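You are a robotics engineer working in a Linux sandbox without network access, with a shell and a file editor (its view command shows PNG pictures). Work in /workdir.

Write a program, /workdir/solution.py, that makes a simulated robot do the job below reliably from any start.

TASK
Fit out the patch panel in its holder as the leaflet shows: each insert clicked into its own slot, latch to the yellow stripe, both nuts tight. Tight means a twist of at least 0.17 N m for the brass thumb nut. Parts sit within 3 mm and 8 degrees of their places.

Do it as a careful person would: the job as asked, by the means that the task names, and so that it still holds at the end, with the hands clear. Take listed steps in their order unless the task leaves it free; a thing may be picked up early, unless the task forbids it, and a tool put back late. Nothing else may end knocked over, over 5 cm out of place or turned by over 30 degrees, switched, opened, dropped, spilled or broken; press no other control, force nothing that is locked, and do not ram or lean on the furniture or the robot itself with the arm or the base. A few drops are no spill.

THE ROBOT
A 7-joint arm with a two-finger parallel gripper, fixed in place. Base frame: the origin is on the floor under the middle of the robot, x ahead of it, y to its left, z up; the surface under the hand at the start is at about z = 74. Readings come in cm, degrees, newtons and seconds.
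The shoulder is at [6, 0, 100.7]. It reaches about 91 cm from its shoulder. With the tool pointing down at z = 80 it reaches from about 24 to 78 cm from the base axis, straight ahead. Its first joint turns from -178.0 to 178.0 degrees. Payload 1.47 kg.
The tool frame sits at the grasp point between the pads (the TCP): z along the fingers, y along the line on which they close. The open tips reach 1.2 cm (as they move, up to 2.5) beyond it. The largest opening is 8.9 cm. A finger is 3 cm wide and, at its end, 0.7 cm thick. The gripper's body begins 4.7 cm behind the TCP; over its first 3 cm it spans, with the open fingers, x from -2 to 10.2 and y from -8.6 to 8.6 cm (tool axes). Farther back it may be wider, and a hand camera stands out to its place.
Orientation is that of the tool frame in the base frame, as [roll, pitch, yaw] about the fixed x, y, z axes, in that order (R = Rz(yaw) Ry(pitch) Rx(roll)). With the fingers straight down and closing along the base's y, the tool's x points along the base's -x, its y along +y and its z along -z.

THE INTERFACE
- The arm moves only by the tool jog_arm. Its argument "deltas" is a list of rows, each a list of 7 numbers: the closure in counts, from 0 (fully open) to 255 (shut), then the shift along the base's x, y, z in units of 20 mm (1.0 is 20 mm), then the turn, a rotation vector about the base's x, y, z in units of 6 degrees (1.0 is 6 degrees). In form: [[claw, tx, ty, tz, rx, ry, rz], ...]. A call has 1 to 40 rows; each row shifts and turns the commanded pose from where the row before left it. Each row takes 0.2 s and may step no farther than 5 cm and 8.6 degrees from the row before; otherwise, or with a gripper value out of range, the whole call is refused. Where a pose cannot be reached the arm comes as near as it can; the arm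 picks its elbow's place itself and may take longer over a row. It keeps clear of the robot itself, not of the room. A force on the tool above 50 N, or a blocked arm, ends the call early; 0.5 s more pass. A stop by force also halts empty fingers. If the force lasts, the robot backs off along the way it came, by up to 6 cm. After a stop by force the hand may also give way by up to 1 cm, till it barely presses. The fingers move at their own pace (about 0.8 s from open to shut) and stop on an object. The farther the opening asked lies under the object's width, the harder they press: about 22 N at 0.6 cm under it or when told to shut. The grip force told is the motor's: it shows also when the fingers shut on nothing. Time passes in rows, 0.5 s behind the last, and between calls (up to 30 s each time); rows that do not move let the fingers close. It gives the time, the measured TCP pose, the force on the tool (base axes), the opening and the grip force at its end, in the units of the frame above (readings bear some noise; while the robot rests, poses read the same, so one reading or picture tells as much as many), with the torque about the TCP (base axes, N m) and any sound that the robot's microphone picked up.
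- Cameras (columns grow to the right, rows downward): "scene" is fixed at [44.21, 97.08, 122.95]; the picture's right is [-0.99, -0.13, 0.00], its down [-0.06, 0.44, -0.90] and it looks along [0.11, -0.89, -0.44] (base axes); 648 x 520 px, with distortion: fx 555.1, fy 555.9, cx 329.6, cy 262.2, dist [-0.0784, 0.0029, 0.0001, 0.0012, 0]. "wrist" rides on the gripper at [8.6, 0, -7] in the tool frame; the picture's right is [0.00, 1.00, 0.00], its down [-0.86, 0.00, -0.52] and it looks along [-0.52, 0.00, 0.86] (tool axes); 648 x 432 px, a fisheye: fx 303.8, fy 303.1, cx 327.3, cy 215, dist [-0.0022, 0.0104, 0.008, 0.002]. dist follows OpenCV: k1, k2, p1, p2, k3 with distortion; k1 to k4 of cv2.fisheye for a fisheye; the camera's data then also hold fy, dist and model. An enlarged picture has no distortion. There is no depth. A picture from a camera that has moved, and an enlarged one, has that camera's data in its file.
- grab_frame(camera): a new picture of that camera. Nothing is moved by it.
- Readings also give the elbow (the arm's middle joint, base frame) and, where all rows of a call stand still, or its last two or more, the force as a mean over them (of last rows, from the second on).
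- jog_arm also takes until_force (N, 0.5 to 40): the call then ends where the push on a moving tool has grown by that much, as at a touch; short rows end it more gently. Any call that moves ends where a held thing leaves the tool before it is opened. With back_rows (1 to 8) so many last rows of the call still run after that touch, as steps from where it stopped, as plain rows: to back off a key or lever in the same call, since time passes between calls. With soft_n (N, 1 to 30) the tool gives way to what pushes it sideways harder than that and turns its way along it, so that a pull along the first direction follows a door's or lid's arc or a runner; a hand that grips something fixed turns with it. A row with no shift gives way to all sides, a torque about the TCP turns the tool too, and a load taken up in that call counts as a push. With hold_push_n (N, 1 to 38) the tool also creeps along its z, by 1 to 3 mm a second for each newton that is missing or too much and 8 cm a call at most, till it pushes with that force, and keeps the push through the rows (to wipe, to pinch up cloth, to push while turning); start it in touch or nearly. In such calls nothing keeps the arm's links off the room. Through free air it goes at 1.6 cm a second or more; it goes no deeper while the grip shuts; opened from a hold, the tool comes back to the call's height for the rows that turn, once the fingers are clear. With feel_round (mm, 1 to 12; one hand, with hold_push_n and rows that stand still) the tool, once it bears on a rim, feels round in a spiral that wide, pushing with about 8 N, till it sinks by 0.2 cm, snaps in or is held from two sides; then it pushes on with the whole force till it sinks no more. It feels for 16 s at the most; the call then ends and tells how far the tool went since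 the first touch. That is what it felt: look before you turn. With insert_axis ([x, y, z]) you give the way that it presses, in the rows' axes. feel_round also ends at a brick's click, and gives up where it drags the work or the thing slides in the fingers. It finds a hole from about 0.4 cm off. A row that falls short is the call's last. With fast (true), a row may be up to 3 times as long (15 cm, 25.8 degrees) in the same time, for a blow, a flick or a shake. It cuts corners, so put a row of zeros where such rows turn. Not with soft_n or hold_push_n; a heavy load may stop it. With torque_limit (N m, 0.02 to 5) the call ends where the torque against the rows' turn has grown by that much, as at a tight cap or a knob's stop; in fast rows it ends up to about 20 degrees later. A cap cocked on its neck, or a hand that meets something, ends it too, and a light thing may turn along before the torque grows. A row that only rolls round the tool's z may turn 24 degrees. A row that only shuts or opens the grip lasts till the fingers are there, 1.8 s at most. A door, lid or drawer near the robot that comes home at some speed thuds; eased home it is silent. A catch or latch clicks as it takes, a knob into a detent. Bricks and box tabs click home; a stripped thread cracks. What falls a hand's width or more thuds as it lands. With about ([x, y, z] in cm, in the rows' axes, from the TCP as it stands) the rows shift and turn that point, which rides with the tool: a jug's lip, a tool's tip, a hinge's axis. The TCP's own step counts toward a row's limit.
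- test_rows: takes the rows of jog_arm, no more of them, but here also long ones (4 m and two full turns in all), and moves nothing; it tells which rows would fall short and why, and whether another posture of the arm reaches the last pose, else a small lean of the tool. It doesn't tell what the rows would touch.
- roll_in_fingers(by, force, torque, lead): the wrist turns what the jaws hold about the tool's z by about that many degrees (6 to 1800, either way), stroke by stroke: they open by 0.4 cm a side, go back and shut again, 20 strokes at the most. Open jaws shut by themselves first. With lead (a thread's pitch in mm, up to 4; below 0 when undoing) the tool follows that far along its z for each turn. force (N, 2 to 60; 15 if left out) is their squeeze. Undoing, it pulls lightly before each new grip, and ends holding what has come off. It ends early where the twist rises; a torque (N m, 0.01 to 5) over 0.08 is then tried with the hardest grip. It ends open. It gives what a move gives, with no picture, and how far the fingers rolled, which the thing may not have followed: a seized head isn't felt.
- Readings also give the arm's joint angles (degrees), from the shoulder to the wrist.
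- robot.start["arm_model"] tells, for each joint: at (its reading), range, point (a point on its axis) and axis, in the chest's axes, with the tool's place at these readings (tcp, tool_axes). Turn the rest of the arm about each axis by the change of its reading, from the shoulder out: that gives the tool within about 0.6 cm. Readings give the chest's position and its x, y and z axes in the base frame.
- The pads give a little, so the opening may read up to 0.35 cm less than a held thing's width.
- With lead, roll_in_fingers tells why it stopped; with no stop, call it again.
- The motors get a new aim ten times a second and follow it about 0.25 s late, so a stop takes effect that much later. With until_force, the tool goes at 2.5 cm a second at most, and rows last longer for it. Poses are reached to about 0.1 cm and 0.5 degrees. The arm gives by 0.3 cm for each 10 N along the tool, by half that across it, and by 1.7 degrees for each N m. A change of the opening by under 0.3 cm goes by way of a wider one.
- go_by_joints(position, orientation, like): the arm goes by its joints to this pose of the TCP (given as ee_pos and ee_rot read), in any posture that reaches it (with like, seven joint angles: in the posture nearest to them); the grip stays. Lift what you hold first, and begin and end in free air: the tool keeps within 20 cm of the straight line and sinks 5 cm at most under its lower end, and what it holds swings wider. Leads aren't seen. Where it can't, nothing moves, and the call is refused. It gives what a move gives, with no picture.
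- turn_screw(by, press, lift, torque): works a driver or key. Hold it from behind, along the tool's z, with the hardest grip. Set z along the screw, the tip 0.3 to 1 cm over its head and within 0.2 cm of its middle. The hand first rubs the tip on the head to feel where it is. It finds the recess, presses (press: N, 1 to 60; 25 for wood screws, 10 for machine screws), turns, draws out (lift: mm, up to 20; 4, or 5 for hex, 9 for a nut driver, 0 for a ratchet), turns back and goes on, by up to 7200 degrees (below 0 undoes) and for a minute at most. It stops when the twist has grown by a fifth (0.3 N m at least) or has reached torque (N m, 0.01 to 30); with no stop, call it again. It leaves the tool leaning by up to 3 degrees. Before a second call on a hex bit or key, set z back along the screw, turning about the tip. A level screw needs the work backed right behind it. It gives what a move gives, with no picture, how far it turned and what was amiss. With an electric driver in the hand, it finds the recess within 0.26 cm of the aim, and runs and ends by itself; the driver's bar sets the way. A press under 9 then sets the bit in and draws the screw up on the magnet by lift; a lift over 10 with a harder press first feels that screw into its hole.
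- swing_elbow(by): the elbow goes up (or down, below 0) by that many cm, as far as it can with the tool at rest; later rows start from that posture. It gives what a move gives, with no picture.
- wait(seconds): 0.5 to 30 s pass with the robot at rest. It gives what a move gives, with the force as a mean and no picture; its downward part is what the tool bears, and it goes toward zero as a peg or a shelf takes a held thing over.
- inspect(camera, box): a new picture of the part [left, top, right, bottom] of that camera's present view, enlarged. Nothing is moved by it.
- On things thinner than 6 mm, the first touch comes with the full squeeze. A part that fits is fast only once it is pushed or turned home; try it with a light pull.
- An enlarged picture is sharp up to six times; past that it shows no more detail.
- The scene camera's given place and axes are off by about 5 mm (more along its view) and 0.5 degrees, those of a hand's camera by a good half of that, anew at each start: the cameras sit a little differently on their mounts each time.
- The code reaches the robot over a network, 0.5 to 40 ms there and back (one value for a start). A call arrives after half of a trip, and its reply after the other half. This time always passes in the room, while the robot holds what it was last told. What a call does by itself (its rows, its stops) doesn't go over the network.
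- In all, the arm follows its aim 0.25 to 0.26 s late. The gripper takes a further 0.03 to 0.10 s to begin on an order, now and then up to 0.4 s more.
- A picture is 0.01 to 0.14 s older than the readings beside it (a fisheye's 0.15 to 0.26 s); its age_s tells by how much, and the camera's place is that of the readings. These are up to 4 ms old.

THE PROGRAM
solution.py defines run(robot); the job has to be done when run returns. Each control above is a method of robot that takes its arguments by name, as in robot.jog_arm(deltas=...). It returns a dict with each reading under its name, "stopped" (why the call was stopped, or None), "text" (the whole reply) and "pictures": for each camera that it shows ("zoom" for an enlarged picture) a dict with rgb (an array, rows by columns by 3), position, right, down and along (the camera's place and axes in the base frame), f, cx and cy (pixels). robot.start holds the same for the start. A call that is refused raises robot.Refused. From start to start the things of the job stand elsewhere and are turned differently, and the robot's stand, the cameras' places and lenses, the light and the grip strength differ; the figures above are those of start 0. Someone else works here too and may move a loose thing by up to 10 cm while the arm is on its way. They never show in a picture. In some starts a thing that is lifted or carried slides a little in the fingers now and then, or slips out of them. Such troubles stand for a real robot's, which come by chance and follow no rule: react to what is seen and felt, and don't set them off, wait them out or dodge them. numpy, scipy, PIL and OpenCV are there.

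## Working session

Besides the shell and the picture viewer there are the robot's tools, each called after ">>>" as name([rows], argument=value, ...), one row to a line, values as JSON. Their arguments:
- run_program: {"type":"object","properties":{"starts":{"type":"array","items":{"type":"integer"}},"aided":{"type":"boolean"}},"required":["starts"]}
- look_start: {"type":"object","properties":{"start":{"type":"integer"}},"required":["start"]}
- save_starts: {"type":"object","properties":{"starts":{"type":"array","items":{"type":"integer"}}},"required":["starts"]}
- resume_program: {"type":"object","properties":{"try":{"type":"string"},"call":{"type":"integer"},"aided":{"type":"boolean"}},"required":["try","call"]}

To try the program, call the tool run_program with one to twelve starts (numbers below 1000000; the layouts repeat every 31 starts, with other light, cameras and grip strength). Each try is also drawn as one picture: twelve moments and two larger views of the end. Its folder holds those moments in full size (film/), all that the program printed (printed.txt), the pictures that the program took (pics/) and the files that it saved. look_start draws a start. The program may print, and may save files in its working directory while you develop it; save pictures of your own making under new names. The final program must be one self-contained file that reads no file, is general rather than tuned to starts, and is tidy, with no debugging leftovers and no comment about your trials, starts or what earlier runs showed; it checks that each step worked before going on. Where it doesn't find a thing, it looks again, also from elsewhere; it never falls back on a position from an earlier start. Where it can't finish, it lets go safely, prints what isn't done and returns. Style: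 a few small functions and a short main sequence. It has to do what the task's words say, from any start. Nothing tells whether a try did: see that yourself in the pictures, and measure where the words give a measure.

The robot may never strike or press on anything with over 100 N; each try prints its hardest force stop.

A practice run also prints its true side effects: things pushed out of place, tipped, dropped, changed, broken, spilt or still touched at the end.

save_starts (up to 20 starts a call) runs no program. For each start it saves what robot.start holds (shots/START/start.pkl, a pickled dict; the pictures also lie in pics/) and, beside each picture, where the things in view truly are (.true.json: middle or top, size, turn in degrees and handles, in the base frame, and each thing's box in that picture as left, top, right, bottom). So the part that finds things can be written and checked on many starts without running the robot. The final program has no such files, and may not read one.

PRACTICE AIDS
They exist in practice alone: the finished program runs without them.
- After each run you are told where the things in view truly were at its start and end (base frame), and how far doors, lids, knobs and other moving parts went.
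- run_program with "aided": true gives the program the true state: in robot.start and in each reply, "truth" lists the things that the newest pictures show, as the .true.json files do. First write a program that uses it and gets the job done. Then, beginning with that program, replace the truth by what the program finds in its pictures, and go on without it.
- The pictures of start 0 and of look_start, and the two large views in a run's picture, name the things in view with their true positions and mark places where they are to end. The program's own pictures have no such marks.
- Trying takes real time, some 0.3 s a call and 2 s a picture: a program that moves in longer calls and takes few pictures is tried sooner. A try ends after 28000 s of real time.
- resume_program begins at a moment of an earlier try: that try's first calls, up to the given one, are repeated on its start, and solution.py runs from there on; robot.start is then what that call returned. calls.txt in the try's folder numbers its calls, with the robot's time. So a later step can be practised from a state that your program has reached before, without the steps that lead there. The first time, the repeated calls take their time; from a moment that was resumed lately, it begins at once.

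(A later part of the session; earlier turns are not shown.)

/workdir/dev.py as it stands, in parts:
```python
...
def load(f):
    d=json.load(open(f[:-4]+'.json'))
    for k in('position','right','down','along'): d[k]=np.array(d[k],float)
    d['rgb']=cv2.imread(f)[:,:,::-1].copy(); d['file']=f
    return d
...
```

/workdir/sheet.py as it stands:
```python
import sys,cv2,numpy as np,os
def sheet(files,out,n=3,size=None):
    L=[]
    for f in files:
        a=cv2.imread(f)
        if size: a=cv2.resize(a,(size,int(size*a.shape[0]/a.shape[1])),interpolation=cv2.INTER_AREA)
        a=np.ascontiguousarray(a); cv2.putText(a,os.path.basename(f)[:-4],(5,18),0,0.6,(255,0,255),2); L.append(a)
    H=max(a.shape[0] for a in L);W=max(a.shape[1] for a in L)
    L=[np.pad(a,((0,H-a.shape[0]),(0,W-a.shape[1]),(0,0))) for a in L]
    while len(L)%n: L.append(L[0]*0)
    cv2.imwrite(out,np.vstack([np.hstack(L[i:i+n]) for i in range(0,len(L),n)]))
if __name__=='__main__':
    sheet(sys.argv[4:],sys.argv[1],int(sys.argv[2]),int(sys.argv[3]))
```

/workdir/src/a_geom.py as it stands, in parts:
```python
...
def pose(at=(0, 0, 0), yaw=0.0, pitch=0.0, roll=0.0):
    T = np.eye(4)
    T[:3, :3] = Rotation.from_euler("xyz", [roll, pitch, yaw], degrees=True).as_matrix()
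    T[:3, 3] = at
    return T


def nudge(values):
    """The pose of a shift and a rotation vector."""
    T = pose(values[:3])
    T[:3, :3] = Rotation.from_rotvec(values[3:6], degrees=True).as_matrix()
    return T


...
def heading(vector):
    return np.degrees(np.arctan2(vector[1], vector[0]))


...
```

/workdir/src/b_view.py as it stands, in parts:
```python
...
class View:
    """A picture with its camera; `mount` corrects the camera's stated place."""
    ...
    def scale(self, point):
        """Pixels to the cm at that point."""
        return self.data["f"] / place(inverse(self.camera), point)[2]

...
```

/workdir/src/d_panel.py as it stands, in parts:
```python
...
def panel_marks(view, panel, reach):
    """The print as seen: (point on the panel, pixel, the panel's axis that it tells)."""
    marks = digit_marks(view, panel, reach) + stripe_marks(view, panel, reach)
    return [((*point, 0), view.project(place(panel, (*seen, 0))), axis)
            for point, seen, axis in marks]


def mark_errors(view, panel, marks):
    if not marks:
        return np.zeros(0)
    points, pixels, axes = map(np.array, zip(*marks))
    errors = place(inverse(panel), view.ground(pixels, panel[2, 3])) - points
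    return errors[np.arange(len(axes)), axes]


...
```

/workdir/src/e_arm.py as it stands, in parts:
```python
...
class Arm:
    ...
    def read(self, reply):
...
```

>>> run_program(starts=[1,2,4,8,12,13,17,19,23,26,27,29])

```text
start 1: the program ran to its end; ended at 55 s after 31 calls; force stops 0; side effects: none; picture: runs/014_start1/film.png
truly, at the start (base frame, cm): cable bar middle [53.7, 15.7, 74.5], turned 9.0 degrees; long spacer middle [57.1, 37.0, 75.8], turned -138.0 degrees; long spacer middle [64.0, -7.2, 75.8], turned -107.0 degrees; blue keystone jack middle [80.4, 22.1, 75.6], turned 165.0 degrees; yellow keystone jack middle [50.5, 6.3, 75.6], turned -64.0 degrees; blank insert middle [80.0, 14.5, 75.2], turned -41.0 degrees; red keystone jack middle [76.9, 37.1, 75.6], turned 110.0 degrees; green keystone jack middle [65.0, 3.5, 75.6], turned 117.0 degrees; white keystone jack middle [80.5, 8.4, 75.6], turned 161.0 degrees; blank insert middle [64.5, 24.7, 75.2], turned -94.0 degrees; orange keystone jack middle [62.7, 9.1, 75.6], turned 30.0 degrees; brass thumb nut middle [66.5, 32.5, 74.7], turned -169.0 degrees; brass thumb nut middle [82.0, -6.3, 74.7], turned 70.0 degrees; patch panel middle [72.5, 11.0, 78.6], turned -90.0 degrees
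truly, at the end (base frame, cm): cable bar middle [53.7, 15.7, 74.5], turned 9.0 degrees; long spacer middle [57.1, 37.0, 75.8], turned -138.0 degrees; long spacer middle [64.0, -7.2, 75.8], turned -107.0 degrees; blue keystone jack middle [80.4, 22.1, 75.6], turned 165.0 degrees; yellow keystone jack middle [50.5, 6.3, 75.6], turned -64.0 degrees; blank insert middle [80.0, 14.5, 75.2], turned -41.0 degrees; red keystone jack middle [76.9, 37.1, 75.6], turned 110.0 degrees; green keystone jack middle [65.0, 3.5, 75.6], turned 117.0 degrees; white keystone jack middle [80.5, 8.4, 75.6], turned 161.0 degrees; blank insert middle [64.5, 24.7, 75.2], turned -94.0 degrees; orange keystone jack middle [62.7, 9.1, 75.6], turned 30.0 degrees; brass thumb nut middle [66.5, 32.5, 74.7], turned -169.0 degrees; brass thumb nut middle [82.0, -6.3, 74.7], turned 70.0 degrees; patch panel middle [72.5, 11.0, 78.6], turned -90.0 degrees; patch panel leaflet middle [96.8, 14.3, 87.3], turned -87.0 degrees
truly, parts that move: first orange patch plug latch turns from 0 (shut) to 8 (open) degrees: -0 at the start, -0 to -0 on the way, -0 at the end
mount [-0.148  0.128  0.423] [ 0.189 -0.003  0.167] [72.544 11.026 76.295] -89.90487327898626 [29, 16, 17, 29, 18, 18, 29]
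grip 19.1

start 2: the program ran to its end; ended at 55 s after 31 calls; force stops 0; side effects: none; picture: runs/014_start2/film.png
truly, at the start (base frame, cm): cable bar middle [59.6, 10.1, 74.5], turned 100.0 degrees; long spacer middle [73.8, 15.4, 75.8], turned 20.0 degrees; long spacer middle [67.5, -17.7, 75.8], turned -35.0 degrees; blue keystone jack middle [55.9, -9.7, 75.6], turned 94.0 degrees; yellow keystone jack middle [53.4, 35.6, 75.6], turned -81.0 degrees; blank insert middle [76.5, 3.3, 75.2], turned 155.0 degrees; red keystone jack middle [59.1, -14.2, 75.6], turned -110.0 degrees; green keystone jack middle [61.8, -18.5, 75.6], turned -88.0 degrees; white keystone jack middle [70.7, -8.5, 75.6], turned -124.0 degrees; blank insert middle [80.3, 36.6, 75.2], turned -138.0 degrees; orange keystone jack middle [59.5, -4.9, 75.6], turned -11.0 degrees; brass thumb nut middle [59.5, 38.7, 74.7], turned 63.0 degrees; brass thumb nut middle [69.5, -13.0, 74.7], turned -93.0 degrees; patch panel middle [67.5, 11.0, 78.6], turned -90.0 degrees
truly, at the end (base frame, cm): cable bar middle [59.6, 10.1, 74.5], turned 100.0 degrees; long spacer middle [73.8, 15.4, 75.8], turned 20.0 degrees; long spacer middle [67.5, -17.7, 75.8], turned -35.0 degrees; blue keystone jack middle [55.9, -9.7, 75.6], turned 94.0 degrees; yellow keystone jack middle [53.4, 35.6, 75.6], turned -81.0 degrees; blank insert middle [76.5, 3.3, 75.2], turned 155.0 degrees; red keystone jack middle [59.1, -14.2, 75.6], turned -110.0 degrees; green keystone jack middle [61.8, -18.5, 75.6], turned -88.0 degrees; white keystone jack middle [70.7, -8.5, 75.6], turned -124.0 degrees; blank insert middle [80.3, 36.6, 75.2], turned -138.0 degrees; orange keystone jack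 middle [59.5, -4.9, 75.6], turned -11.0 degrees; brass thumb nut middle [59.5, 38.7, 74.7], turned 63.0 degrees; brass thumb nut middle [69.5, -13.0, 74.7], turned -93.0 degrees; patch panel middle [67.5, 11.0, 78.6], turned -90.0 degrees; patch panel leaflet middle [92.5, 10.8, 87.3], turned -100.0 degrees
truly, parts that move: first orange patch plug latch turns from 0 (shut) to 8 (open) degrees: -0 at the start, -0 to -0 on the way, -0 at the end
mount [ 0.2   -0.194 -0.115] [-0.304 -0.169  0.355] [67.451 11.046 76.224] -89.87354772862102 [29, 18, 18, 29, 17, 16, 29]
grip 19.8

start 4: the program ran to its end; ended at 50 s after 31 calls; force stops 0; side effects: none; picture: runs/014_start4/film.png
truly, at the start (base frame, cm): cable bar middle [56.8, -27.4, 74.5], turned -127.0 degrees; long spacer middle [81.7, -23.7, 75.8], turned 153.0 degrees; long spacer middle [46.5, -22.9, 75.8], turned -178.0 degrees; blue keystone jack middle [72.7, -29.4, 75.6], turned 155.0 degrees; yellow keystone jack middle [70.5, -35.8, 75.6], turned 96.0 degrees; blank insert middle [53.3, -22.4, 75.2], turned 25.0 degrees; red keystone jack middle [77.6, -13.6, 75.6], turned -120.0 degrees; green keystone jack middle [49.7, -50.7, 75.6], turned 105.0 degrees; white keystone jack middle [46.0, -56.4, 75.6], turned -176.0 degrees; blank insert middle [59.1, -14.0, 75.2], turned 70.0 degrees; orange keystone jack middle [49.4, -12.3, 75.6], turned 111.0 degrees; brass thumb nut middle [67.0, -4.9, 74.7], turned -118.0 degrees; brass thumb nut middle [35.5, -21.5, 74.7], turned -2.0 degrees; patch panel middle [66.1, -29.4, 78.6], turned -135.0 degrees
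truly, at the end (base frame, cm): cable bar middle [56.8, -27.4, 74.5], turned -127.0 degrees; long spacer middle [81.7, -23.7, 75.8], turned 153.0 degrees; long spacer middle [46.5, -22.9, 75.8], turned -178.0 degrees; blue keystone jack middle [72.7, -29.4, 75.6], turned 155.0 degrees; yellow keystone jack middle [70.5, -35.8, 75.6], turned 96.0 degrees; blank insert middle [53.3, -22.4, 75.2], turned 25.0 degrees; red keystone jack middle [77.6, -13.6, 75.6], turned -120.0 degrees; green keystone jack middle [49.7, -50.7, 75.6], turned 105.0 degrees; white keystone jack middle [46.0, -56.4, 75.6], turned -176.0 degrees; blank insert middle [59.1, -14.0, 75.2], turned 70.0 degrees; orange keystone jack middle [49.4, -12.3, 75.6], turned 111.0 degrees; brass thumb nut middle [67.0, -4.9, 74.7], turned -118.0 degrees; brass thumb nut middle [35.5, -21.5, 74.7], turned -2.0 degrees; patch panel middle [66.1, -29.4, 78.6], turned -135.0 degrees; patch panel leaflet middle [79.9, -50.5, 87.3], turned -145.0 degrees
truly, parts that move: first orange patch plug latch turns from 0 (shut) to 8 (open) degrees: -0 at the start, -0 to -0 on the way, -0 at the end
mount [-0.28  -0.129  0.389] [ 0.197 -0.042  0.253] [ 66.045 -29.343  76.255] -135.16633130387333 [29, 16, 17, 29, 18, 19, 29]
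grip 22.1

start 8: the program ran to its end; ended at 57 s after 31 calls; force stops 0; side effects: none; picture: runs/014_start8/film.png
truly, at the start (base frame, cm): cable bar middle [48.8, -9.3, 74.5], turned 173.0 degrees; long spacer middle [69.3, 20.4, 75.8], turned 151.0 degrees; long spacer middle [50.6, -20.7, 75.8], turned 143.0 degrees; blue keystone jack middle [77.8, 7.2, 75.6], turned -34.0 degrees; yellow keystone jack middle [52.5, -0.2, 75.6], turned 20.0 degrees; blank insert middle [51.2, -27.0, 75.2], turned 103.0 degrees; red keystone jack middle [50.3, 6.1, 75.6], turned -109.0 degrees; green keystone jack middle [77.2, -6.6, 75.6], turned -6.0 degrees; white keystone jack middle [66.3, -14.9, 75.6], turned -67.0 degrees; blank insert middle [54.1, 12.1, 75.2], turned -83.0 degrees; orange keystone jack middle [75.1, 17.4, 75.6], turned -76.0 degrees; brass thumb nut middle [55.6, 17.9, 74.7], turned -3.0 degrees; brass thumb nut middle [68.3, -28.9, 74.7], turned -53.0 degrees; red t-shirt middle [51.9, 53.0, 77.3]; grey washing basket middle [53.0, 52.4, 76.0], turned -90.0 degrees; patch panel middle [67.5, 1.0, 78.6], turned -90.0 degrees
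truly, at the end (base frame, cm): cable bar middle [48.8, -9.3, 74.5], turned 173.0 degrees; long spacer middle [69.3, 20.4, 75.8], turned 151.0 degrees; long spacer middle [50.6, -20.7, 75.8], turned 143.0 degrees; blue keystone jack middle [77.8, 7.2, 75.6], turned -34.0 degrees; yellow keystone jack middle [52.5, -0.2, 75.6], turned 20.0 degrees; blank insert middle [51.2, -27.0, 75.2], turned 103.0 degrees; red keystone jack middle [50.3, 6.1, 75.6], turned -109.0 degrees; green keystone jack middle [77.2, -6.6, 75.6], turned -6.0 degrees; white keystone jack middle [66.3, -14.9, 75.6], turned -67.0 degrees; blank insert middle [54.1, 12.1, 75.2], turned -83.0 degrees; orange keystone jack middle [75.1, 17.4, 75.6], turned -76.0 degrees; brass thumb nut middle [55.6, 17.9, 74.7], turned -3.0 degrees; brass thumb nut middle [68.3, -28.9, 74.7], turned -53.0 degrees; patch panel middle [67.5, 1.0, 78.6], turned -90.0 degrees; patch panel leaflet middle [93.0, 1.8, 87.3], turned -90.0 degrees
truly, parts that move: first orange patch plug latch turns from 0 (shut) to 8 (open) degrees: -0 at the start, -0 to -0 on the way, -0 at the end
mount [0.364 0.248 0.036] [-0.353  0.036 -0.597] [67.511  1.036 76.307] -89.69342595780434 [29, 18, 17, 29, 17, 15, 29]
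grip 22.3

start 12: the program ran to its end; ended at 56 s after 31 calls; force stops 0; side effects: none; picture: runs/014_start12/film.png
truly, at the start (base frame, cm): cable bar middle [44.6, 5.8, 74.5], turned 79.0 degrees; long spacer middle [43.3, 26.5, 75.8], turned -158.0 degrees; long spacer middle [58.7, 37.0, 75.8], turned 110.0 degrees; blue keystone jack middle [58.9, 14.4, 75.6], turned -135.0 degrees; yellow keystone jack middle [77.0, 36.0, 75.6], turned -134.0 degrees; blank insert middle [75.3, 7.8, 75.2], turned -56.0 degrees; red keystone jack middle [72.1, 43.0, 75.6], turned 125.0 degrees; green keystone jack middle [71.2, -1.0, 75.6], turned 38.0 degrees; white keystone jack middle [56.1, 25.2, 75.6], turned 174.0 degrees; blank insert middle [45.6, 36.4, 75.2], turned 141.0 degrees; orange keystone jack middle [74.1, 23.7, 75.6], turned -77.0 degrees; brass thumb nut middle [57.6, 29.9, 74.7], turned -135.0 degrees; brass thumb nut middle [52.0, 19.6, 74.7], turned 52.0 degrees; patch panel middle [67.5, 21.0, 78.6], turned -90.0 degrees; orange patch lead middle [59.5, -22.3, 74.3]; first orange patch plug middle [69.1, -17.7, 74.5], turned -90.0 degrees
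truly, at the end (base frame, cm): cable bar middle [44.6, 5.8, 74.5], turned 79.0 degrees; long spacer middle [43.3, 26.5, 75.8], turned -158.0 degrees; long spacer middle [58.7, 37.0, 75.8], turned 110.0 degrees; blue keystone jack middle [58.9, 14.4, 75.6], turned -135.0 degrees; yellow keystone jack middle [77.0, 36.0, 75.6], turned -134.0 degrees; blank insert middle [75.3, 7.8, 75.2], turned -56.0 degrees; red keystone jack middle [72.1, 43.0, 75.6], turned 125.0 degrees; green keystone jack middle [71.2, -1.0, 75.6], turned 38.0 degrees; white keystone jack middle [56.1, 25.2, 75.6], turned 174.0 degrees; blank insert middle [45.6, 36.4, 75.2], turned 141.0 degrees; orange keystone jack middle [74.1, 23.7, 75.6], turned -77.0 degrees; brass thumb nut middle [57.6, 29.9, 74.7], turned -135.0 degrees; brass thumb nut middle [52.0, 19.6, 74.7], turned 52.0 degrees; patch panel middle [67.5, 21.0, 78.6], turned -90.0 degrees; patch panel leaflet middle [90.7, 10.5, 87.3], turned -95.0 degrees
truly, parts that move: first orange patch plug latch turns from 0 (shut) to 8 (open) degrees: -0 at the start, -0 to -0 on the way, -0 at the end
mount [ 0.071 -0.039 -0.647] [-0.022 -0.201 -0.123] [67.493 21.013 76.249] -89.82344173602432 [29, 19, 18, 29, 18, 19, 29]
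grip 18.5

start 13: the program ran to its end; ended at 52 s after 31 calls; force stops 0; side effects: none; picture: runs/014_start13/film.png
truly, at the start (base frame, cm): cable bar middle [48.2, 19.8, 74.5], turned 105.0 degrees; long spacer middle [70.0, 26.4, 75.8], turned 106.0 degrees; long spacer middle [67.7, -1.7, 75.8], turned -61.0 degrees; blue keystone jack middle [53.5, 0.8, 75.6], turned -101.0 degrees; yellow keystone jack middle [58.5, 39.4, 75.6], turned 54.0 degrees; blank insert middle [70.5, 2.5, 75.2], turned -110.0 degrees; red keystone jack middle [41.0, 0.4, 75.6], turned 31.0 degrees; green keystone jack middle [59.0, -8.8, 75.6], turned 56.0 degrees; white keystone jack middle [71.9, 18.6, 75.6], turned -57.0 degrees; blank insert middle [65.2, 39.7, 75.2], turned 63.0 degrees; orange keystone jack middle [78.6, 44.0, 75.6], turned 95.0 degrees; brass thumb nut middle [51.1, 40.3, 74.7], turned -163.0 degrees; brass thumb nut middle [56.3, -3.3, 74.7], turned -93.0 degrees; orange patch lead middle [54.5, -27.3, 74.3]; first orange patch plug middle [64.1, -22.7, 74.5], turned -90.0 degrees; patch panel middle [62.5, 16.0, 78.6], turned -90.0 degrees
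truly, at the end (base frame, cm): cable bar middle [48.2, 19.8, 74.5], turned 105.0 degrees; long spacer middle [70.0, 26.4, 75.8], turned 106.0 degrees; long spacer middle [67.7, -1.7, 75.8], turned -61.0 degrees; blue keystone jack middle [53.5, 0.8, 75.6], turned -101.0 degrees; yellow keystone jack middle [58.5, 39.4, 75.6], turned 54.0 degrees; blank insert middle [70.5, 2.5, 75.2], turned -110.0 degrees; red keystone jack middle [41.0, 0.4, 75.6], turned 31.0 degrees; green keystone jack middle [59.0, -8.8, 75.6], turned 56.0 degrees; white keystone jack middle [71.9, 18.6, 75.6], turned -57.0 degrees; blank insert middle [65.2, 39.7, 75.2], turned 63.0 degrees; orange keystone jack middle [78.6, 44.0, 75.6], turned 95.0 degrees; brass thumb nut middle [51.1, 40.3, 74.7], turned -163.0 degrees; brass thumb nut middle [56.3, -3.3, 74.7], turned -93.0 degrees; patch panel middle [62.5, 16.0, 78.6], turned -90.0 degrees; patch panel leaflet middle [85.6, 8.3, 87.3], turned -88.0 degrees
truly, parts that move: first orange patch plug latch turns from 0 (shut) to 8 (open) degrees: -0 at the start, -0 to -0 on the way, -0 at the end
mount [0.004 0.244 0.143] [ 0.151 -0.148 -0.112] [62.464 16.03  76.226] -89.92869655581254 [29, 16, 17, 29, 17, 16, 29]
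grip 19.3

start 17: the program ran to its end; ended at 55 s after 31 calls; force stops 0; side effects: none; picture: runs/014_start17/film.png
truly, at the start (base frame, cm): cable bar middle [54.3, 31.0, 74.5], turned -90.0 degrees; long spacer middle [44.5, 26.6, 75.8], turned -31.0 degrees; long spacer middle [54.1, 14.3, 75.8], turned 23.0 degrees; blue keystone jack middle [80.8, -4.0, 75.6], turned -39.0 degrees; yellow keystone jack middle [40.3, 14.7, 75.6], turned -177.0 degrees; blank insert middle [47.5, 13.7, 75.2], turned -131.0 degrees; red keystone jack middle [39.5, 27.9, 75.6], turned 9.0 degrees; green keystone jack middle [60.5, 5.6, 75.6], turned 140.0 degrees; white keystone jack middle [73.8, 3.0, 75.6], turned -116.0 degrees; blank insert middle [68.2, 45.5, 75.2], turned -125.0 degrees; orange keystone jack middle [50.7, 53.9, 75.6], turned 26.0 degrees; brass thumb nut middle [47.9, 18.7, 74.7], turned -158.0 degrees; brass thumb nut middle [68.0, 12.1, 74.7], turned -29.0 degrees; patch panel middle [62.5, 26.0, 78.6], turned -90.0 degrees
truly, at the end (base frame, cm): cable bar middle [54.3, 31.0, 74.5], turned -90.0 degrees; long spacer middle [44.5, 26.6, 75.8], turned -31.0 degrees; long spacer middle [54.1, 14.3, 75.8], turned 23.0 degrees; blue keystone jack middle [80.8, -4.0, 75.6], turned -39.0 degrees; yellow keystone jack middle [40.3, 14.7, 75.6], turned -177.0 degrees; blank insert middle [47.5, 13.7, 75.2], turned -131.0 degrees; red keystone jack middle [39.5, 27.9, 75.6], turned 9.0 degrees; green keystone jack middle [60.5, 5.6, 75.6], turned 140.0 degrees; white keystone jack middle [73.8, 3.0, 75.6], turned -116.0 degrees; blank insert middle [68.2, 45.5, 75.2], turned -125.0 degrees; orange keystone jack middle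 [50.7, 53.9, 75.6], turned 26.0 degrees; brass thumb nut middle [47.9, 18.7, 74.7], turned -158.0 degrees; brass thumb nut middle [68.0, 12.1, 74.7], turned -29.0 degrees; patch panel middle [62.5, 26.0, 78.6], turned -90.0 degrees; patch panel leaflet middle [86.3, 28.2, 87.3], turned -93.0 degrees
truly, parts that move: first orange patch plug latch turns from 0 (shut) to 8 (open) degrees: -0 at the start, -0 to -0 on the way, -0 at the end
mount [ 0.012 -0.001 -0.431] [-0.238  0.105  0.064] [62.465 26.054 76.247] -89.9714059370057 [29, 18, 18, 29, 16, 18, 29]
grip 16.6

start 19: the program crashed; ended at 33 s after 15 calls; force stops 0; side effects: none; picture: runs/014_start19/film.png
truly, at the start (base frame, cm): cable bar middle [53.7, 23.9, 74.5], turned -81.0 degrees; long spacer middle [44.2, 35.2, 75.8], turned 163.0 degrees; long spacer middle [55.1, 7.8, 75.8], turned -95.0 degrees; blue keystone jack middle [56.5, -2.6, 75.6], turned 134.0 degrees; yellow keystone jack middle [51.0, 40.0, 75.6], turned 35.0 degrees; blank insert middle [69.0, 20.9, 75.2], turned 34.0 degrees; red keystone jack middle [44.1, 31.0, 75.6], turned 150.0 degrees; green keystone jack middle [70.3, 26.3, 75.6], turned -154.0 degrees; white keystone jack middle [43.5, -0.9, 75.6], turned 136.0 degrees; blank insert middle [57.7, 43.7, 75.2], turned 41.0 degrees; orange keystone jack middle [46.8, 15.7, 75.6], turned -91.0 degrees; brass thumb nut middle [66.1, 41.9, 74.7], turned -167.0 degrees; brass thumb nut middle [35.1, 11.9, 74.7], turned 119.0 degrees; red t-shirt middle [46.9, 73.0, 77.3]
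truly, at the end (base frame, cm): cable bar middle [53.7, 23.9, 74.5], turned -81.0 degrees; long spacer middle [44.2, 35.2, 75.8], turned 163.0 degrees; long spacer middle [55.1, 7.8, 75.8], turned -95.0 degrees; blue keystone jack middle [56.5, -2.6, 75.6], turned 134.0 degrees; yellow keystone jack middle [51.0, 40.0, 75.6], turned 35.0 degrees; blank insert middle [69.0, 20.9, 75.2], turned 34.0 degrees; red keystone jack middle [44.1, 31.0, 75.6], turned 150.0 degrees; green keystone jack middle [70.3, 26.3, 75.6], turned -154.0 degrees; white keystone jack middle [43.5, -0.9, 75.6], turned 136.0 degrees; blank insert middle [57.7, 43.7, 75.2], turned 41.0 degrees; orange keystone jack middle [46.8, 15.7, 75.6], turned -91.0 degrees; brass thumb nut middle [66.1, 41.9, 74.7], turned -167.0 degrees; brass thumb nut middle [35.1, 11.9, 74.7], turned 119.0 degrees; red t-shirt middle [46.9, 73.0, 77.3]; grey washing basket middle [48.0, 72.4, 76.0], turned -90.0 degrees; patch panel middle [62.5, 21.0, 78.6], turned -90.0 degrees
Traceback (most recent call last):
  File "solution.py", line 429, in run
    arm.mount, panel = calibrate(views, panel)
                       ~~~~~~~~~^^^^^^^^^^^^^^
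  File "solution.py", line 247, in calibrate
    raise Trouble("the views of the panel do not agree")
<run_path>.Trouble: the views of the panel do not agree

start 23: the program ran to its end; ended at 54 s after 31 calls; force stops 0; side effects: none; picture: runs/014_start23/film.png
truly, at the start (base frame, cm): cable bar middle [45.0, 21.7, 74.5], turned 85.0 degrees; long spacer middle [50.6, 13.6, 75.8], turned -108.0 degrees; long spacer middle [55.7, -0.6, 75.8], turned 126.0 degrees; blue keystone jack middle [70.5, 23.9, 75.6], turned -132.0 degrees; yellow keystone jack middle [51.6, 28.9, 75.6], turned -82.0 degrees; blank insert middle [71.2, 9.5, 75.2], turned 150.0 degrees; red keystone jack middle [71.0, 32.5, 75.6], turned -26.0 degrees; green keystone jack middle [59.6, -1.0, 75.6], turned -93.0 degrees; white keystone jack middle [37.9, 3.2, 75.6], turned -146.0 degrees; blank insert middle [47.0, 37.1, 75.2], turned 95.0 degrees; orange keystone jack middle [49.8, 22.8, 75.6], turned 96.0 degrees; brass thumb nut middle [49.1, 45.0, 74.7], turned -80.0 degrees; brass thumb nut middle [56.3, 5.8, 74.7], turned -180.0 degrees
truly, at the end (base frame, cm): cable bar middle [45.0, 21.7, 74.5], turned 85.0 degrees; long spacer middle [50.6, 13.6, 75.8], turned -108.0 degrees; long spacer middle [55.7, -0.6, 75.8], turned 126.0 degrees; blue keystone jack middle [70.5, 23.9, 75.6], turned -132.0 degrees; yellow keystone jack middle [51.6, 28.9, 75.6], turned -82.0 degrees; blank insert middle [71.2, 9.5, 75.2], turned 150.0 degrees; red keystone jack middle [71.0, 32.5, 75.6], turned -26.0 degrees; green keystone jack middle [59.6, -1.0, 75.6], turned -93.0 degrees; white keystone jack middle [37.9, 3.2, 75.6], turned -146.0 degrees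; blank insert middle [47.0, 37.1, 75.2], turned 95.0 degrees; orange keystone jack middle [49.8, 22.8, 75.6], turned 96.0 degrees; brass thumb nut middle [49.1, 45.0, 74.7], turned -80.0 degrees; brass thumb nut middle [56.3, 5.8, 74.7], turned -180.0 degrees; patch panel middle [62.5, 21.0, 78.6], turned -90.0 degrees; patch panel leaflet middle [86.3, 24.8, 87.3], turned -89.0 degrees
truly, parts that move: first orange patch plug latch turns from 0 (shut) to 8 (open) degrees: -0 at the start, -0 to -0 on the way, -0 at the end
mount [-0.271  0.079 -0.036] [-0.183 -0.    -0.054] [62.42  21.047 76.278] -89.95186730272377 [29, 19, 17, 29, 16, 18, 29]
grip 17.6

start 26: the program ran to its end; ended at 53 s after 31 calls; force stops 0; side effects: none; picture: runs/014_start26/film.png
truly, at the start (base frame, cm): cable bar middle [47.7, 5.2, 74.5], turned -18.0 degrees; long spacer middle [76.2, 5.3, 75.8], turned 46.0 degrees; long spacer middle [51.8, -11.5, 75.8], turned -147.0 degrees; blue keystone jack middle [49.6, -2.8, 75.6], turned -85.0 degrees; yellow keystone jack middle [65.1, 20.5, 75.6], turned -110.0 degrees; blank insert middle [55.9, -26.9, 75.2], turned 52.0 degrees; red keystone jack middle [76.8, 12.5, 75.6], turned 12.0 degrees; green keystone jack middle [58.7, -11.1, 75.6], turned 97.0 degrees; white keystone jack middle [61.1, -18.3, 75.6], turned -142.0 degrees; blank insert middle [63.1, 30.9, 75.2], turned 16.0 degrees; orange keystone jack middle [55.4, -2.7, 75.6], turned 153.0 degrees; brass thumb nut middle [51.6, 25.2, 74.7], turned 134.0 degrees; brass thumb nut middle [66.2, -22.0, 74.7], turned 104.0 degrees; orange patch lead middle [59.5, -42.3, 74.3]; first orange patch plug middle [69.1, -37.7, 74.5], turned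 -90.0 degrees; first orange patch plug latch middle [70.5, -37.7, 75.0], turned to -0.0 degrees (shut 0.0, open 8.0)
truly, at the end (base frame, cm): cable bar middle [47.7, 5.2, 74.5], turned -18.0 degrees; long spacer middle [76.2, 5.3, 75.8], turned 46.0 degrees; long spacer middle [51.8, -11.5, 75.8], turned -147.0 degrees; blue keystone jack middle [49.6, -2.8, 75.6], turned -85.0 degrees; yellow keystone jack middle [65.1, 20.5, 75.6], turned -110.0 degrees; blank insert middle [55.9, -26.9, 75.2], turned 52.0 degrees; red keystone jack middle [76.8, 12.5, 75.6], turned 12.0 degrees; green keystone jack middle [58.7, -11.1, 75.6], turned 97.0 degrees; white keystone jack middle [61.1, -18.3, 75.6], turned -142.0 degrees; blank insert middle [63.1, 30.9, 75.2], turned 16.0 degrees; orange keystone jack middle [55.4, -2.7, 75.6], turned 153.0 degrees; brass thumb nut middle [51.6, 25.2, 74.7], turned 134.0 degrees; brass thumb nut middle [66.2, -22.0, 74.7], turned 104.0 degrees; patch panel middle [67.5, 1.0, 78.6], turned -90.0 degrees; patch panel leaflet middle [91.3, -2.9, 87.3], turned -88.0 degrees
truly, parts that move: first orange patch plug latch turns from 0 (shut) to 8 (open) degrees: -0 at the start, -0 to -0 on the way, -0 at the end
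mount [-0.403  0.092 -0.639] [0.037 0.092 0.217] [67.451  1.004 76.268] -90.23131021745557 [29, 18, 17, 29, 18, 18, 29]
grip 18.1

start 27: the program ran to its end; ended at 53 s after 31 calls; force stops 0; side effects: none; picture: runs/014_start27/film.png
truly, at the start (base frame, cm): cable bar middle [52.9, 29.0, 74.5], turned -90.0 degrees; long spacer middle [56.6, 31.5, 75.8], turned -96.0 degrees; long spacer middle [50.2, 8.3, 75.8], turned 64.0 degrees; blue keystone jack middle [80.0, 0.6, 75.6], turned -174.0 degrees; yellow keystone jack middle [48.9, 29.5, 75.6], turned 119.0 degrees; blank insert middle [54.6, 9.4, 75.2], turned -115.0 degrees; red keystone jack middle [44.4, 57.7, 75.6], turned -127.0 degrees; green keystone jack middle [67.2, 0.3, 75.6], turned 36.0 degrees; white keystone jack middle [70.0, 21.5, 75.6], turned -107.0 degrees; blank insert middle [64.2, 51.1, 75.2], turned -149.0 degrees; orange keystone jack middle [56.4, 43.8, 75.6], turned 169.0 degrees; brass thumb nut middle [47.9, 45.6, 74.7], turned -66.0 degrees; brass thumb nut middle [38.6, 12.4, 74.7], turned -45.0 degrees; orange patch lead middle [54.5, -12.3, 74.3]; first orange patch plug middle [64.1, -7.7, 74.5], turned -90.0 degrees; first orange patch plug latch middle [65.5, -7.7, 75.0], turned to -0.0 degrees (shut 0.0, open 8.0)
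truly, at the end (base frame, cm): cable bar middle [52.9, 29.0, 74.5], turned -90.0 degrees; long spacer middle [56.6, 31.5, 75.8], turned -96.0 degrees; long spacer middle [50.2, 8.3, 75.8], turned 64.0 degrees; blue keystone jack middle [80.0, 0.6, 75.6], turned -174.0 degrees; yellow keystone jack middle [48.9, 29.5, 75.6], turned 119.0 degrees; blank insert middle [54.6, 9.4, 75.2], turned -115.0 degrees; red keystone jack middle [44.4, 57.7, 75.6], turned -127.0 degrees; green keystone jack middle [67.2, 0.3, 75.6], turned 36.0 degrees; white keystone jack middle [70.0, 21.5, 75.6], turned -107.0 degrees; blank insert middle [64.2, 51.1, 75.2], turned -149.0 degrees; orange keystone jack middle [56.4, 43.8, 75.6], turned 169.0 degrees; brass thumb nut middle [47.9, 45.6, 74.7], turned -66.0 degrees; brass thumb nut middle [38.6, 12.4, 74.7], turned -45.0 degrees; patch panel middle [62.5, 31.0, 78.6], turned -90.0 degrees; patch panel leaflet middle [87.0, 32.5, 87.3], turned -96.0 degrees
truly, parts that move: first orange patch plug latch turns from 0 (shut) to 8 (open) degrees: -0 at the start, -0 to -0 on the way, -0 at the end
mount [0.158 0.051 0.099] [ 0.397 -0.116  0.136] [62.486 31.017 76.277] -89.72109218765905 [29, 16, 18, 29, 18, 19, 29]
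grip 22.4

start 29: the program ran to its end; ended at 53 s after 31 calls; force stops 0; side effects: none; picture: runs/014_start29/film.png
truly, at the start (base frame, cm): cable bar middle [58.9, 1.8, 74.5], turned -92.0 degrees; long spacer middle [52.2, 37.6, 75.8], turned -64.0 degrees; long spacer middle [75.7, 6.2, 75.8], turned -168.0 degrees; blue keystone jack middle [73.4, -11.2, 75.6], turned 100.0 degrees; yellow keystone jack middle [65.5, 31.0, 75.6], turned 121.0 degrees; blank insert middle [78.8, -18.6, 75.2], turned 160.0 degrees; red keystone jack middle [42.3, 21.4, 75.6], turned -73.0 degrees; green keystone jack middle [45.5, -11.0, 75.6], turned 27.0 degrees; white keystone jack middle [54.8, -4.0, 75.6], turned 72.0 degrees; blank insert middle [73.9, 39.5, 75.2], turned -87.0 degrees; orange keystone jack middle [62.2, 34.9, 75.6], turned 103.0 degrees; brass thumb nut middle [57.4, 29.4, 74.7], turned -177.0 degrees; brass thumb nut middle [55.5, 24.0, 74.7], turned 104.0 degrees; orange patch lead middle [59.5, -32.3, 74.3]; first orange patch plug middle [69.1, -27.7, 74.5], turned -90.0 degrees; first orange patch plug latch middle [70.5, -27.7, 75.0], turned to -0.0 degrees (shut 0.0, open 8.0)
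truly, at the end (base frame, cm): cable bar middle [58.9, 1.8, 74.5], turned -92.0 degrees; long spacer middle [52.2, 37.6, 75.8], turned -64.0 degrees; long spacer middle [75.7, 6.2, 75.8], turned -168.0 degrees; blue keystone jack middle [73.4, -11.2, 75.6], turned 100.0 degrees; yellow keystone jack middle [65.5, 31.0, 75.6], turned 121.0 degrees; blank insert middle [78.8, -18.6, 75.2], turned 160.0 degrees; red keystone jack middle [42.3, 21.4, 75.6], turned -73.0 degrees; green keystone jack middle [45.5, -11.0, 75.6], turned 27.0 degrees; white keystone jack middle [54.8, -4.0, 75.6], turned 72.0 degrees; blank insert middle [73.9, 39.5, 75.2], turned -87.0 degrees; orange keystone jack middle [62.2, 34.9, 75.6], turned 103.0 degrees; brass thumb nut middle [57.4, 29.4, 74.7], turned -177.0 degrees; brass thumb nut middle [55.5, 24.0, 74.7], turned 104.0 degrees; patch panel middle [67.5, 11.0, 78.6], turned -90.0 degrees; patch panel leaflet middle [91.4, 15.7, 87.3], turned -94.0 degrees
truly, parts that move: first orange patch plug latch turns from 0 (shut) to 8 (open) degrees: -0 at the start, -0 to -0 on the way, -0 at the end
mount [ 0.022  0.064 -0.032] [-0.007 -0.099 -0.199] [67.45  11.025 76.295] -89.82190731707385 [29, 18, 17, 29, 17, 16, 29]
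grip 23.2
```

```bash
cd /workdir; for d in runs/014_start*; do cp $d/data.pkl data/survey_${d##*start}.pkl; done; ls data
```

```text
hand
survey_1.pkl
survey_12.pkl
survey_13.pkl
survey_17.pkl
survey_2.pkl
survey_23.pkl
survey_25.pkl
survey_26.pkl
survey_27.pkl
survey_29.pkl
survey_4.pkl
survey_6.pkl
survey_8.pklcp: cannot stat 'runs/014_start19/data.pkl': No such file or directory
```

```bash
cd /workdir
mkdir -p data/s19; cp runs/014_start19/pics/* data/s19/; python sheet.py tmp/s1.png 4 400 runs/014_start19/pics/000_wrist.png runs/014_start19/pics/*_zoom.png
cat > tmp/common.py <<'E'
import sys,glob,pickle,json,time; sys.path.insert(0,'/workdir')
exec(''.join(open(f).read() for f in sorted(glob.glob('/workdir/src/[a-w]_*.py'))))
TR=pickle.load(open('/workdir/tmp/truth.pkl','rb'))
def survey(s): return pickle.load(open(f'/workdir/data/survey_{s}.pkl','rb'))
STARTS=sorted(int(f.split('_')[-1][:-4]) for f in glob.glob('/workdir/data/survey_*.pkl'))
E
cat > tmp/cal.py <<'E'
exec(open('tmp/common.py').read())
for s in (8,26,27,1):
    d=survey(s); views=[View(p,d['mount']) for p in d['views']]; P=d['panel']
    print(s,np.round(P[:3,3],3),heading(P[:3,0]))
    for v in views+[View(d['tiles'][3],d['mount'])]:
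        m=panel_marks(v,P,.15)
        f=lambda x: mark_errors(v,P@pose((x[0],x[1],x[3]),x[2]),m)
        r=least_squares(f,np.zeros(4),loss='soft_l1',f_scale=.015)
        print('  ',len(m),np.round(r.x,3),np.round(np.std(f(r.x)),4),np.round(v.scale(P[:3,3])),v.data.get('age_s'))
print({k:v for k,v in d['views'][0].items() if k!='rgb'})
E
python tmp/cal.py
```

```text
8 [67.511  1.036 76.307] -89.69342595780434
   29 [-0.     0.008  0.015 -0.015] 0.0046 16.0 0.23
   18 [-0.007  0.004  0.051 -0.015] 0.0034 49.0 0.229
   17 [-0.007  0.02   0.027 -0.029] 0.004 49.0 0.225
   29 [-0.003 -0.003 -0.018 -0.009] 0.0049 25.0 0.232
   15 [-0.014 -0.022  0.006  0.055] 0.0027 51.0 0.23
   15 [-0.007 -0.002 -0.019  0.03 ] 0.0034 52.0 0.231
   29 [-0.014  0.     0.007  0.001] 0.0043 25.0 0.241
   29 [-0.018  0.03   0.017  0.033] 0.0043 21.0 0.246
26 [67.451  1.004 76.268] -90.23131021745557
   29 [-0.016  0.009  0.018 -0.027] 0.0037 15.0 0.166
   18 [-0.001  0.006 -0.009 -0.011] 0.004 48.0 0.183
   17 [-0.023  0.006  0.037 -0.034] 0.0031 49.0 0.174
   29 [-0.005  0.008 -0.041  0.033] 0.0052 24.0 0.174
   18 [-0.001 -0.018  0.016  0.031] 0.0028 48.0 0.178
   18 [-0.019 -0.    -0.     0.022] 0.0037 49.0 0.182
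   29 [ 0.015 -0.003 -0.017  0.006] 0.0033 24.0 0.162
   29 [-0.004  0.021 -0.014  0.012] 0.003 21.0 0.171
27 [62.486 31.017 76.277] -89.72109218765905
   29 [ 0.01   0.003 -0.004 -0.001] 0.0047 16.0 0.257
   16 [-0.027  0.007 -0.01  -0.007] 0.0036 52.0 0.253
   18 [-0.009 -0.035 -0.098 -0.035] 0.0029 51.0 0.26
   29 [-0.002  0.01  -0.007  0.014] 0.003 25.0 0.247
   18 [-0.021 -0.025  0.016  0.046] 0.0034 48.0 0.234
   19 [ 0.01  -0.023 -0.037  0.009] 0.0036 50.0 0.256
   29 [-0.007 -0.002  0.023  0.015] 0.0045 25.0 0.244
   29 [ 0.013 -0.008  0.016  0.044] 0.0039 21.0 0.259
1 [72.544 11.026 76.295] -89.90487327898626
   29 [ 0.022 -0.004  0.008  0.004] 0.0042 16.0 0.196
   16 [-0.028  0.    -0.032 -0.004] 0.0031 52.0 0.193
   17 [-0.013 -0.005  0.035 -0.019] 0.0032 52.0 0.199
   29 [-0.003  0.008  0.009  0.006] 0.005 25.0 0.195
   18 [-0.015 -0.017 -0.007  0.038] 0.003 50.0 0.181
   16 [-0.028 -0.027  0.041  0.041] 0.0046 52.0 0.2
   29 [-0.004 -0.003  0.004  0.038] 0.0045 25.0 0.196
   29 [-0.003  0.006  0.001  0.035] 0.0042 21.0 0.196
{'position': array([ 61.72,   2.  , 107.03]), 'right': array([-0.6345,  0.7729, -0.0022]), 'down': array([0.6609, 0.5441, 0.5169]), 'along': array([ 0.4007,  0.3265, -0.8561]), 'f': 536.6, 'cx': 322.0, 'cy': 407.1, 'age_s': 0.196}
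```

View /workdir/tmp/s1.png

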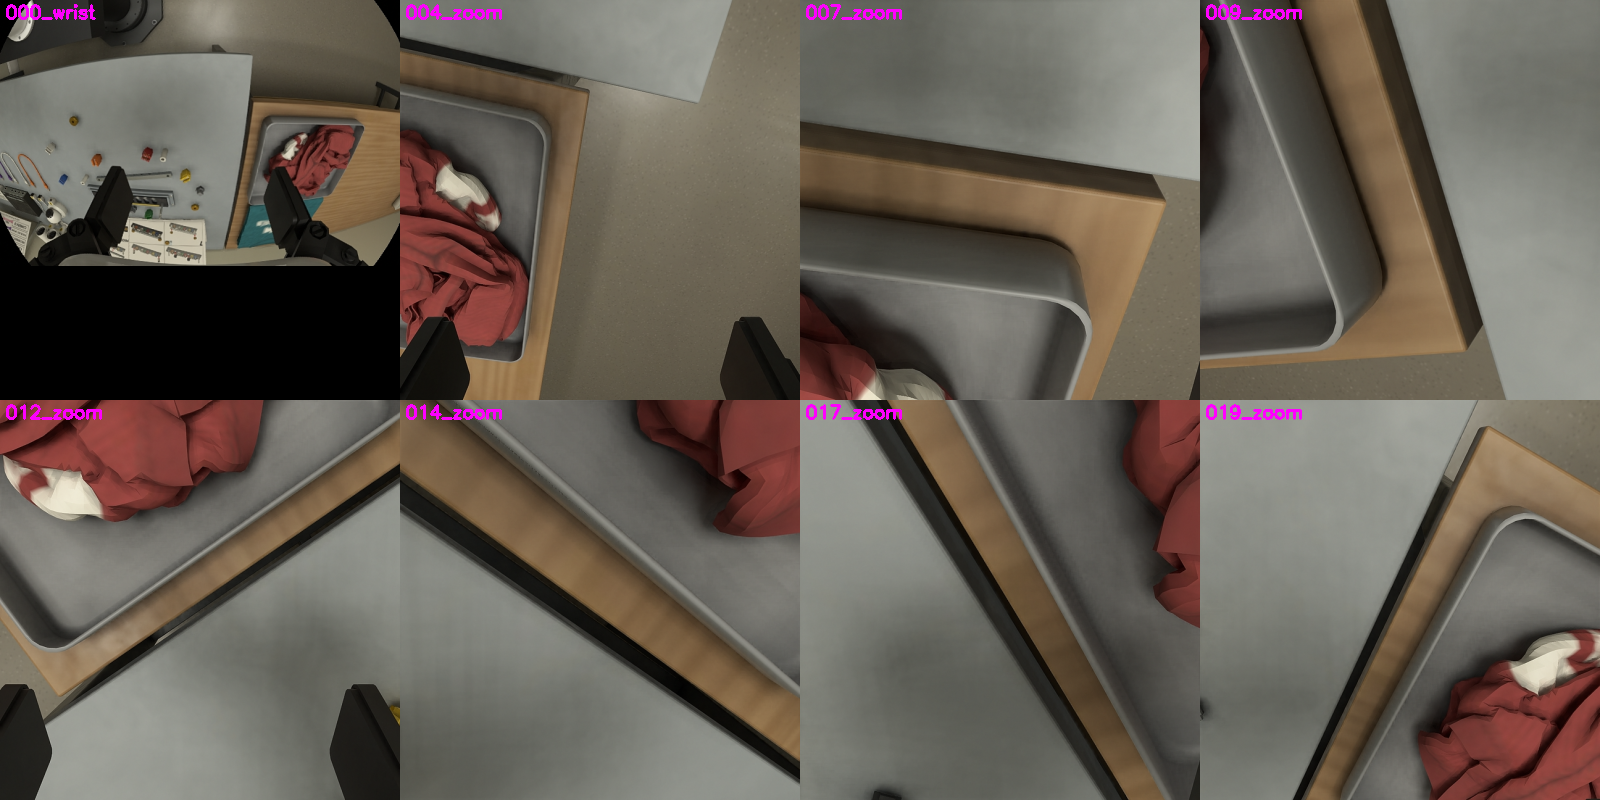

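```bash
cd /workdir && cat > tmp/cal2.py <<'E'
exec(open('tmp/common.py').read())
R=[]
for s in STARTS:
    d=survey(s); views=[View(p,d['mount']) for p in d['views']+d['tiles']]; P=d['panel']
    marks=[panel_marks(v,P,.15) for v in views]
    keep=[i for i,m in enumerate(marks) if len(m)>=12 or i<7]
    views=[views[i] for i in keep]; marks=[marks[i] for i in keep]
    T=pose((*(np.round(P[:2,3]*2)/2 if s!=4 else (66.08,-29.34)),76.2),round(heading(P[:3,0])/45)*45)
    f0=[v.data['f'] for v in views]
    def err(x,free):
        for v,f in zip(views,f0): v.camera=v.stated@nudge(x); v.data['f']=f*(1+x[10]*(free>1))
        Q=T@pose(x[6:9],x[9]) if free else T
        return np.concatenate([mark_errors(v,Q,m) for v,m in zip(views,marks)]+[x[6:]*1e-4])
    out=[]
    for free in (0,1,2):
        r=least_squares(err,np.zeros(11),args=(free,)); out.append((np.std(r.fun).round(4),r.x[6:].round(3)))
    r=least_squares(err,np.zeros(11),args=(0,)); err(r.x,0)
    res=[]
    for v,m in list(zip(views,marks))[:7]:
        f=lambda x: mark_errors(v,T@pose((x[0],x[1],x[3]),x[2]),m)
        res.append(least_squares(f,np.zeros(4)).x)
    R.append(res)
    print(s,len(views),out[0][0],*out[1],*out[2])
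R=np.array(R); print(R.mean(0).round(3)); print(R.std(0).round(3))
E
python tmp/cal2.py
```

```text
1 8 0.0424 0.0116 [-0.026  0.043  0.098  0.029  0.   ] 0.0116 [-0.026  0.043  0.097  0.03   0.   ]
2 8 0.0254 0.0132 [-0.044 -0.056  0.043 -0.014  0.   ] 0.0129 [-0.045 -0.058  0.049 -0.019 -0.004]
4 8 0.0174 0.0086 [ 0.027 -0.021  0.055 -0.178  0.   ] 0.0086 [ 0.027 -0.021  0.055 -0.178 -0.   ]
6 8 0.0261 0.0098 [ 0.036 -0.03   0.042 -0.125  0.   ] 0.0098 [ 0.037 -0.03   0.041 -0.123  0.   ]
8 8 0.0338 0.011 [-0.033  0.012  0.104  0.334  0.   ] 0.0106 [-0.034  0.011  0.109  0.329 -0.005]
12 8 0.0134 0.007 [-0.012 -0.006  0.048  0.199  0.   ] 0.0069 [-0.012 -0.007  0.05   0.199 -0.001]
13 8 0.0163 0.0066 [-0.029 -0.036  0.029  0.084  0.   ] 0.0066 [-0.029 -0.036  0.028  0.084  0.001]
17 8 0.0221 0.0068 [-0.055 -0.037  0.049 -0.014  0.   ] 0.0068 [-0.055 -0.036  0.048 -0.014  0.001]
23 8 0.0334 0.0147 [-0.042 -0.083  0.093  0.007  0.   ] 0.0146 [-0.043 -0.084  0.095  0.    -0.002]
25 8 0.0121 0.0114 [0.007 0.006 0.012 0.038 0.   ] 0.0112 [ 0.007  0.005  0.015  0.033 -0.003]
26 9 0.0227 0.0104 [ 0.004 -0.05   0.074 -0.07   0.   ] 0.0104 [ 0.004 -0.05   0.076 -0.072 -0.001]
27 8 0.0204 0.0128 [-0.017 -0.018  0.08   0.238  0.   ] 0.0128 [-0.017 -0.018  0.081  0.239 -0.001]
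29 8 0.0208 0.0106 [-0.024 -0.05   0.091  0.147  0.   ] 0.0105 [-0.024 -0.051  0.093  0.146 -0.001]
[[-0.017 -0.004  0.018 -0.001]
 [-0.029 -0.019  0.005 -0.009]
 [-0.043 -0.002  0.039 -0.012]
 [-0.028 -0.011  0.028  0.019]
 [-0.022 -0.008  0.031  0.03 ]
 [-0.026 -0.026  0.043  0.024]
 [-0.003 -0.015  0.035  0.013]]
[[0.034 0.02  0.068 0.03 ]
 [0.031 0.044 0.088 0.019]
 [0.03  0.037 0.051 0.022]
 [0.036 0.039 0.065 0.024]
 [0.034 0.031 0.053 0.017]
 [0.038 0.033 0.071 0.02 ]
 [0.022 0.019 0.049 0.022]]
```

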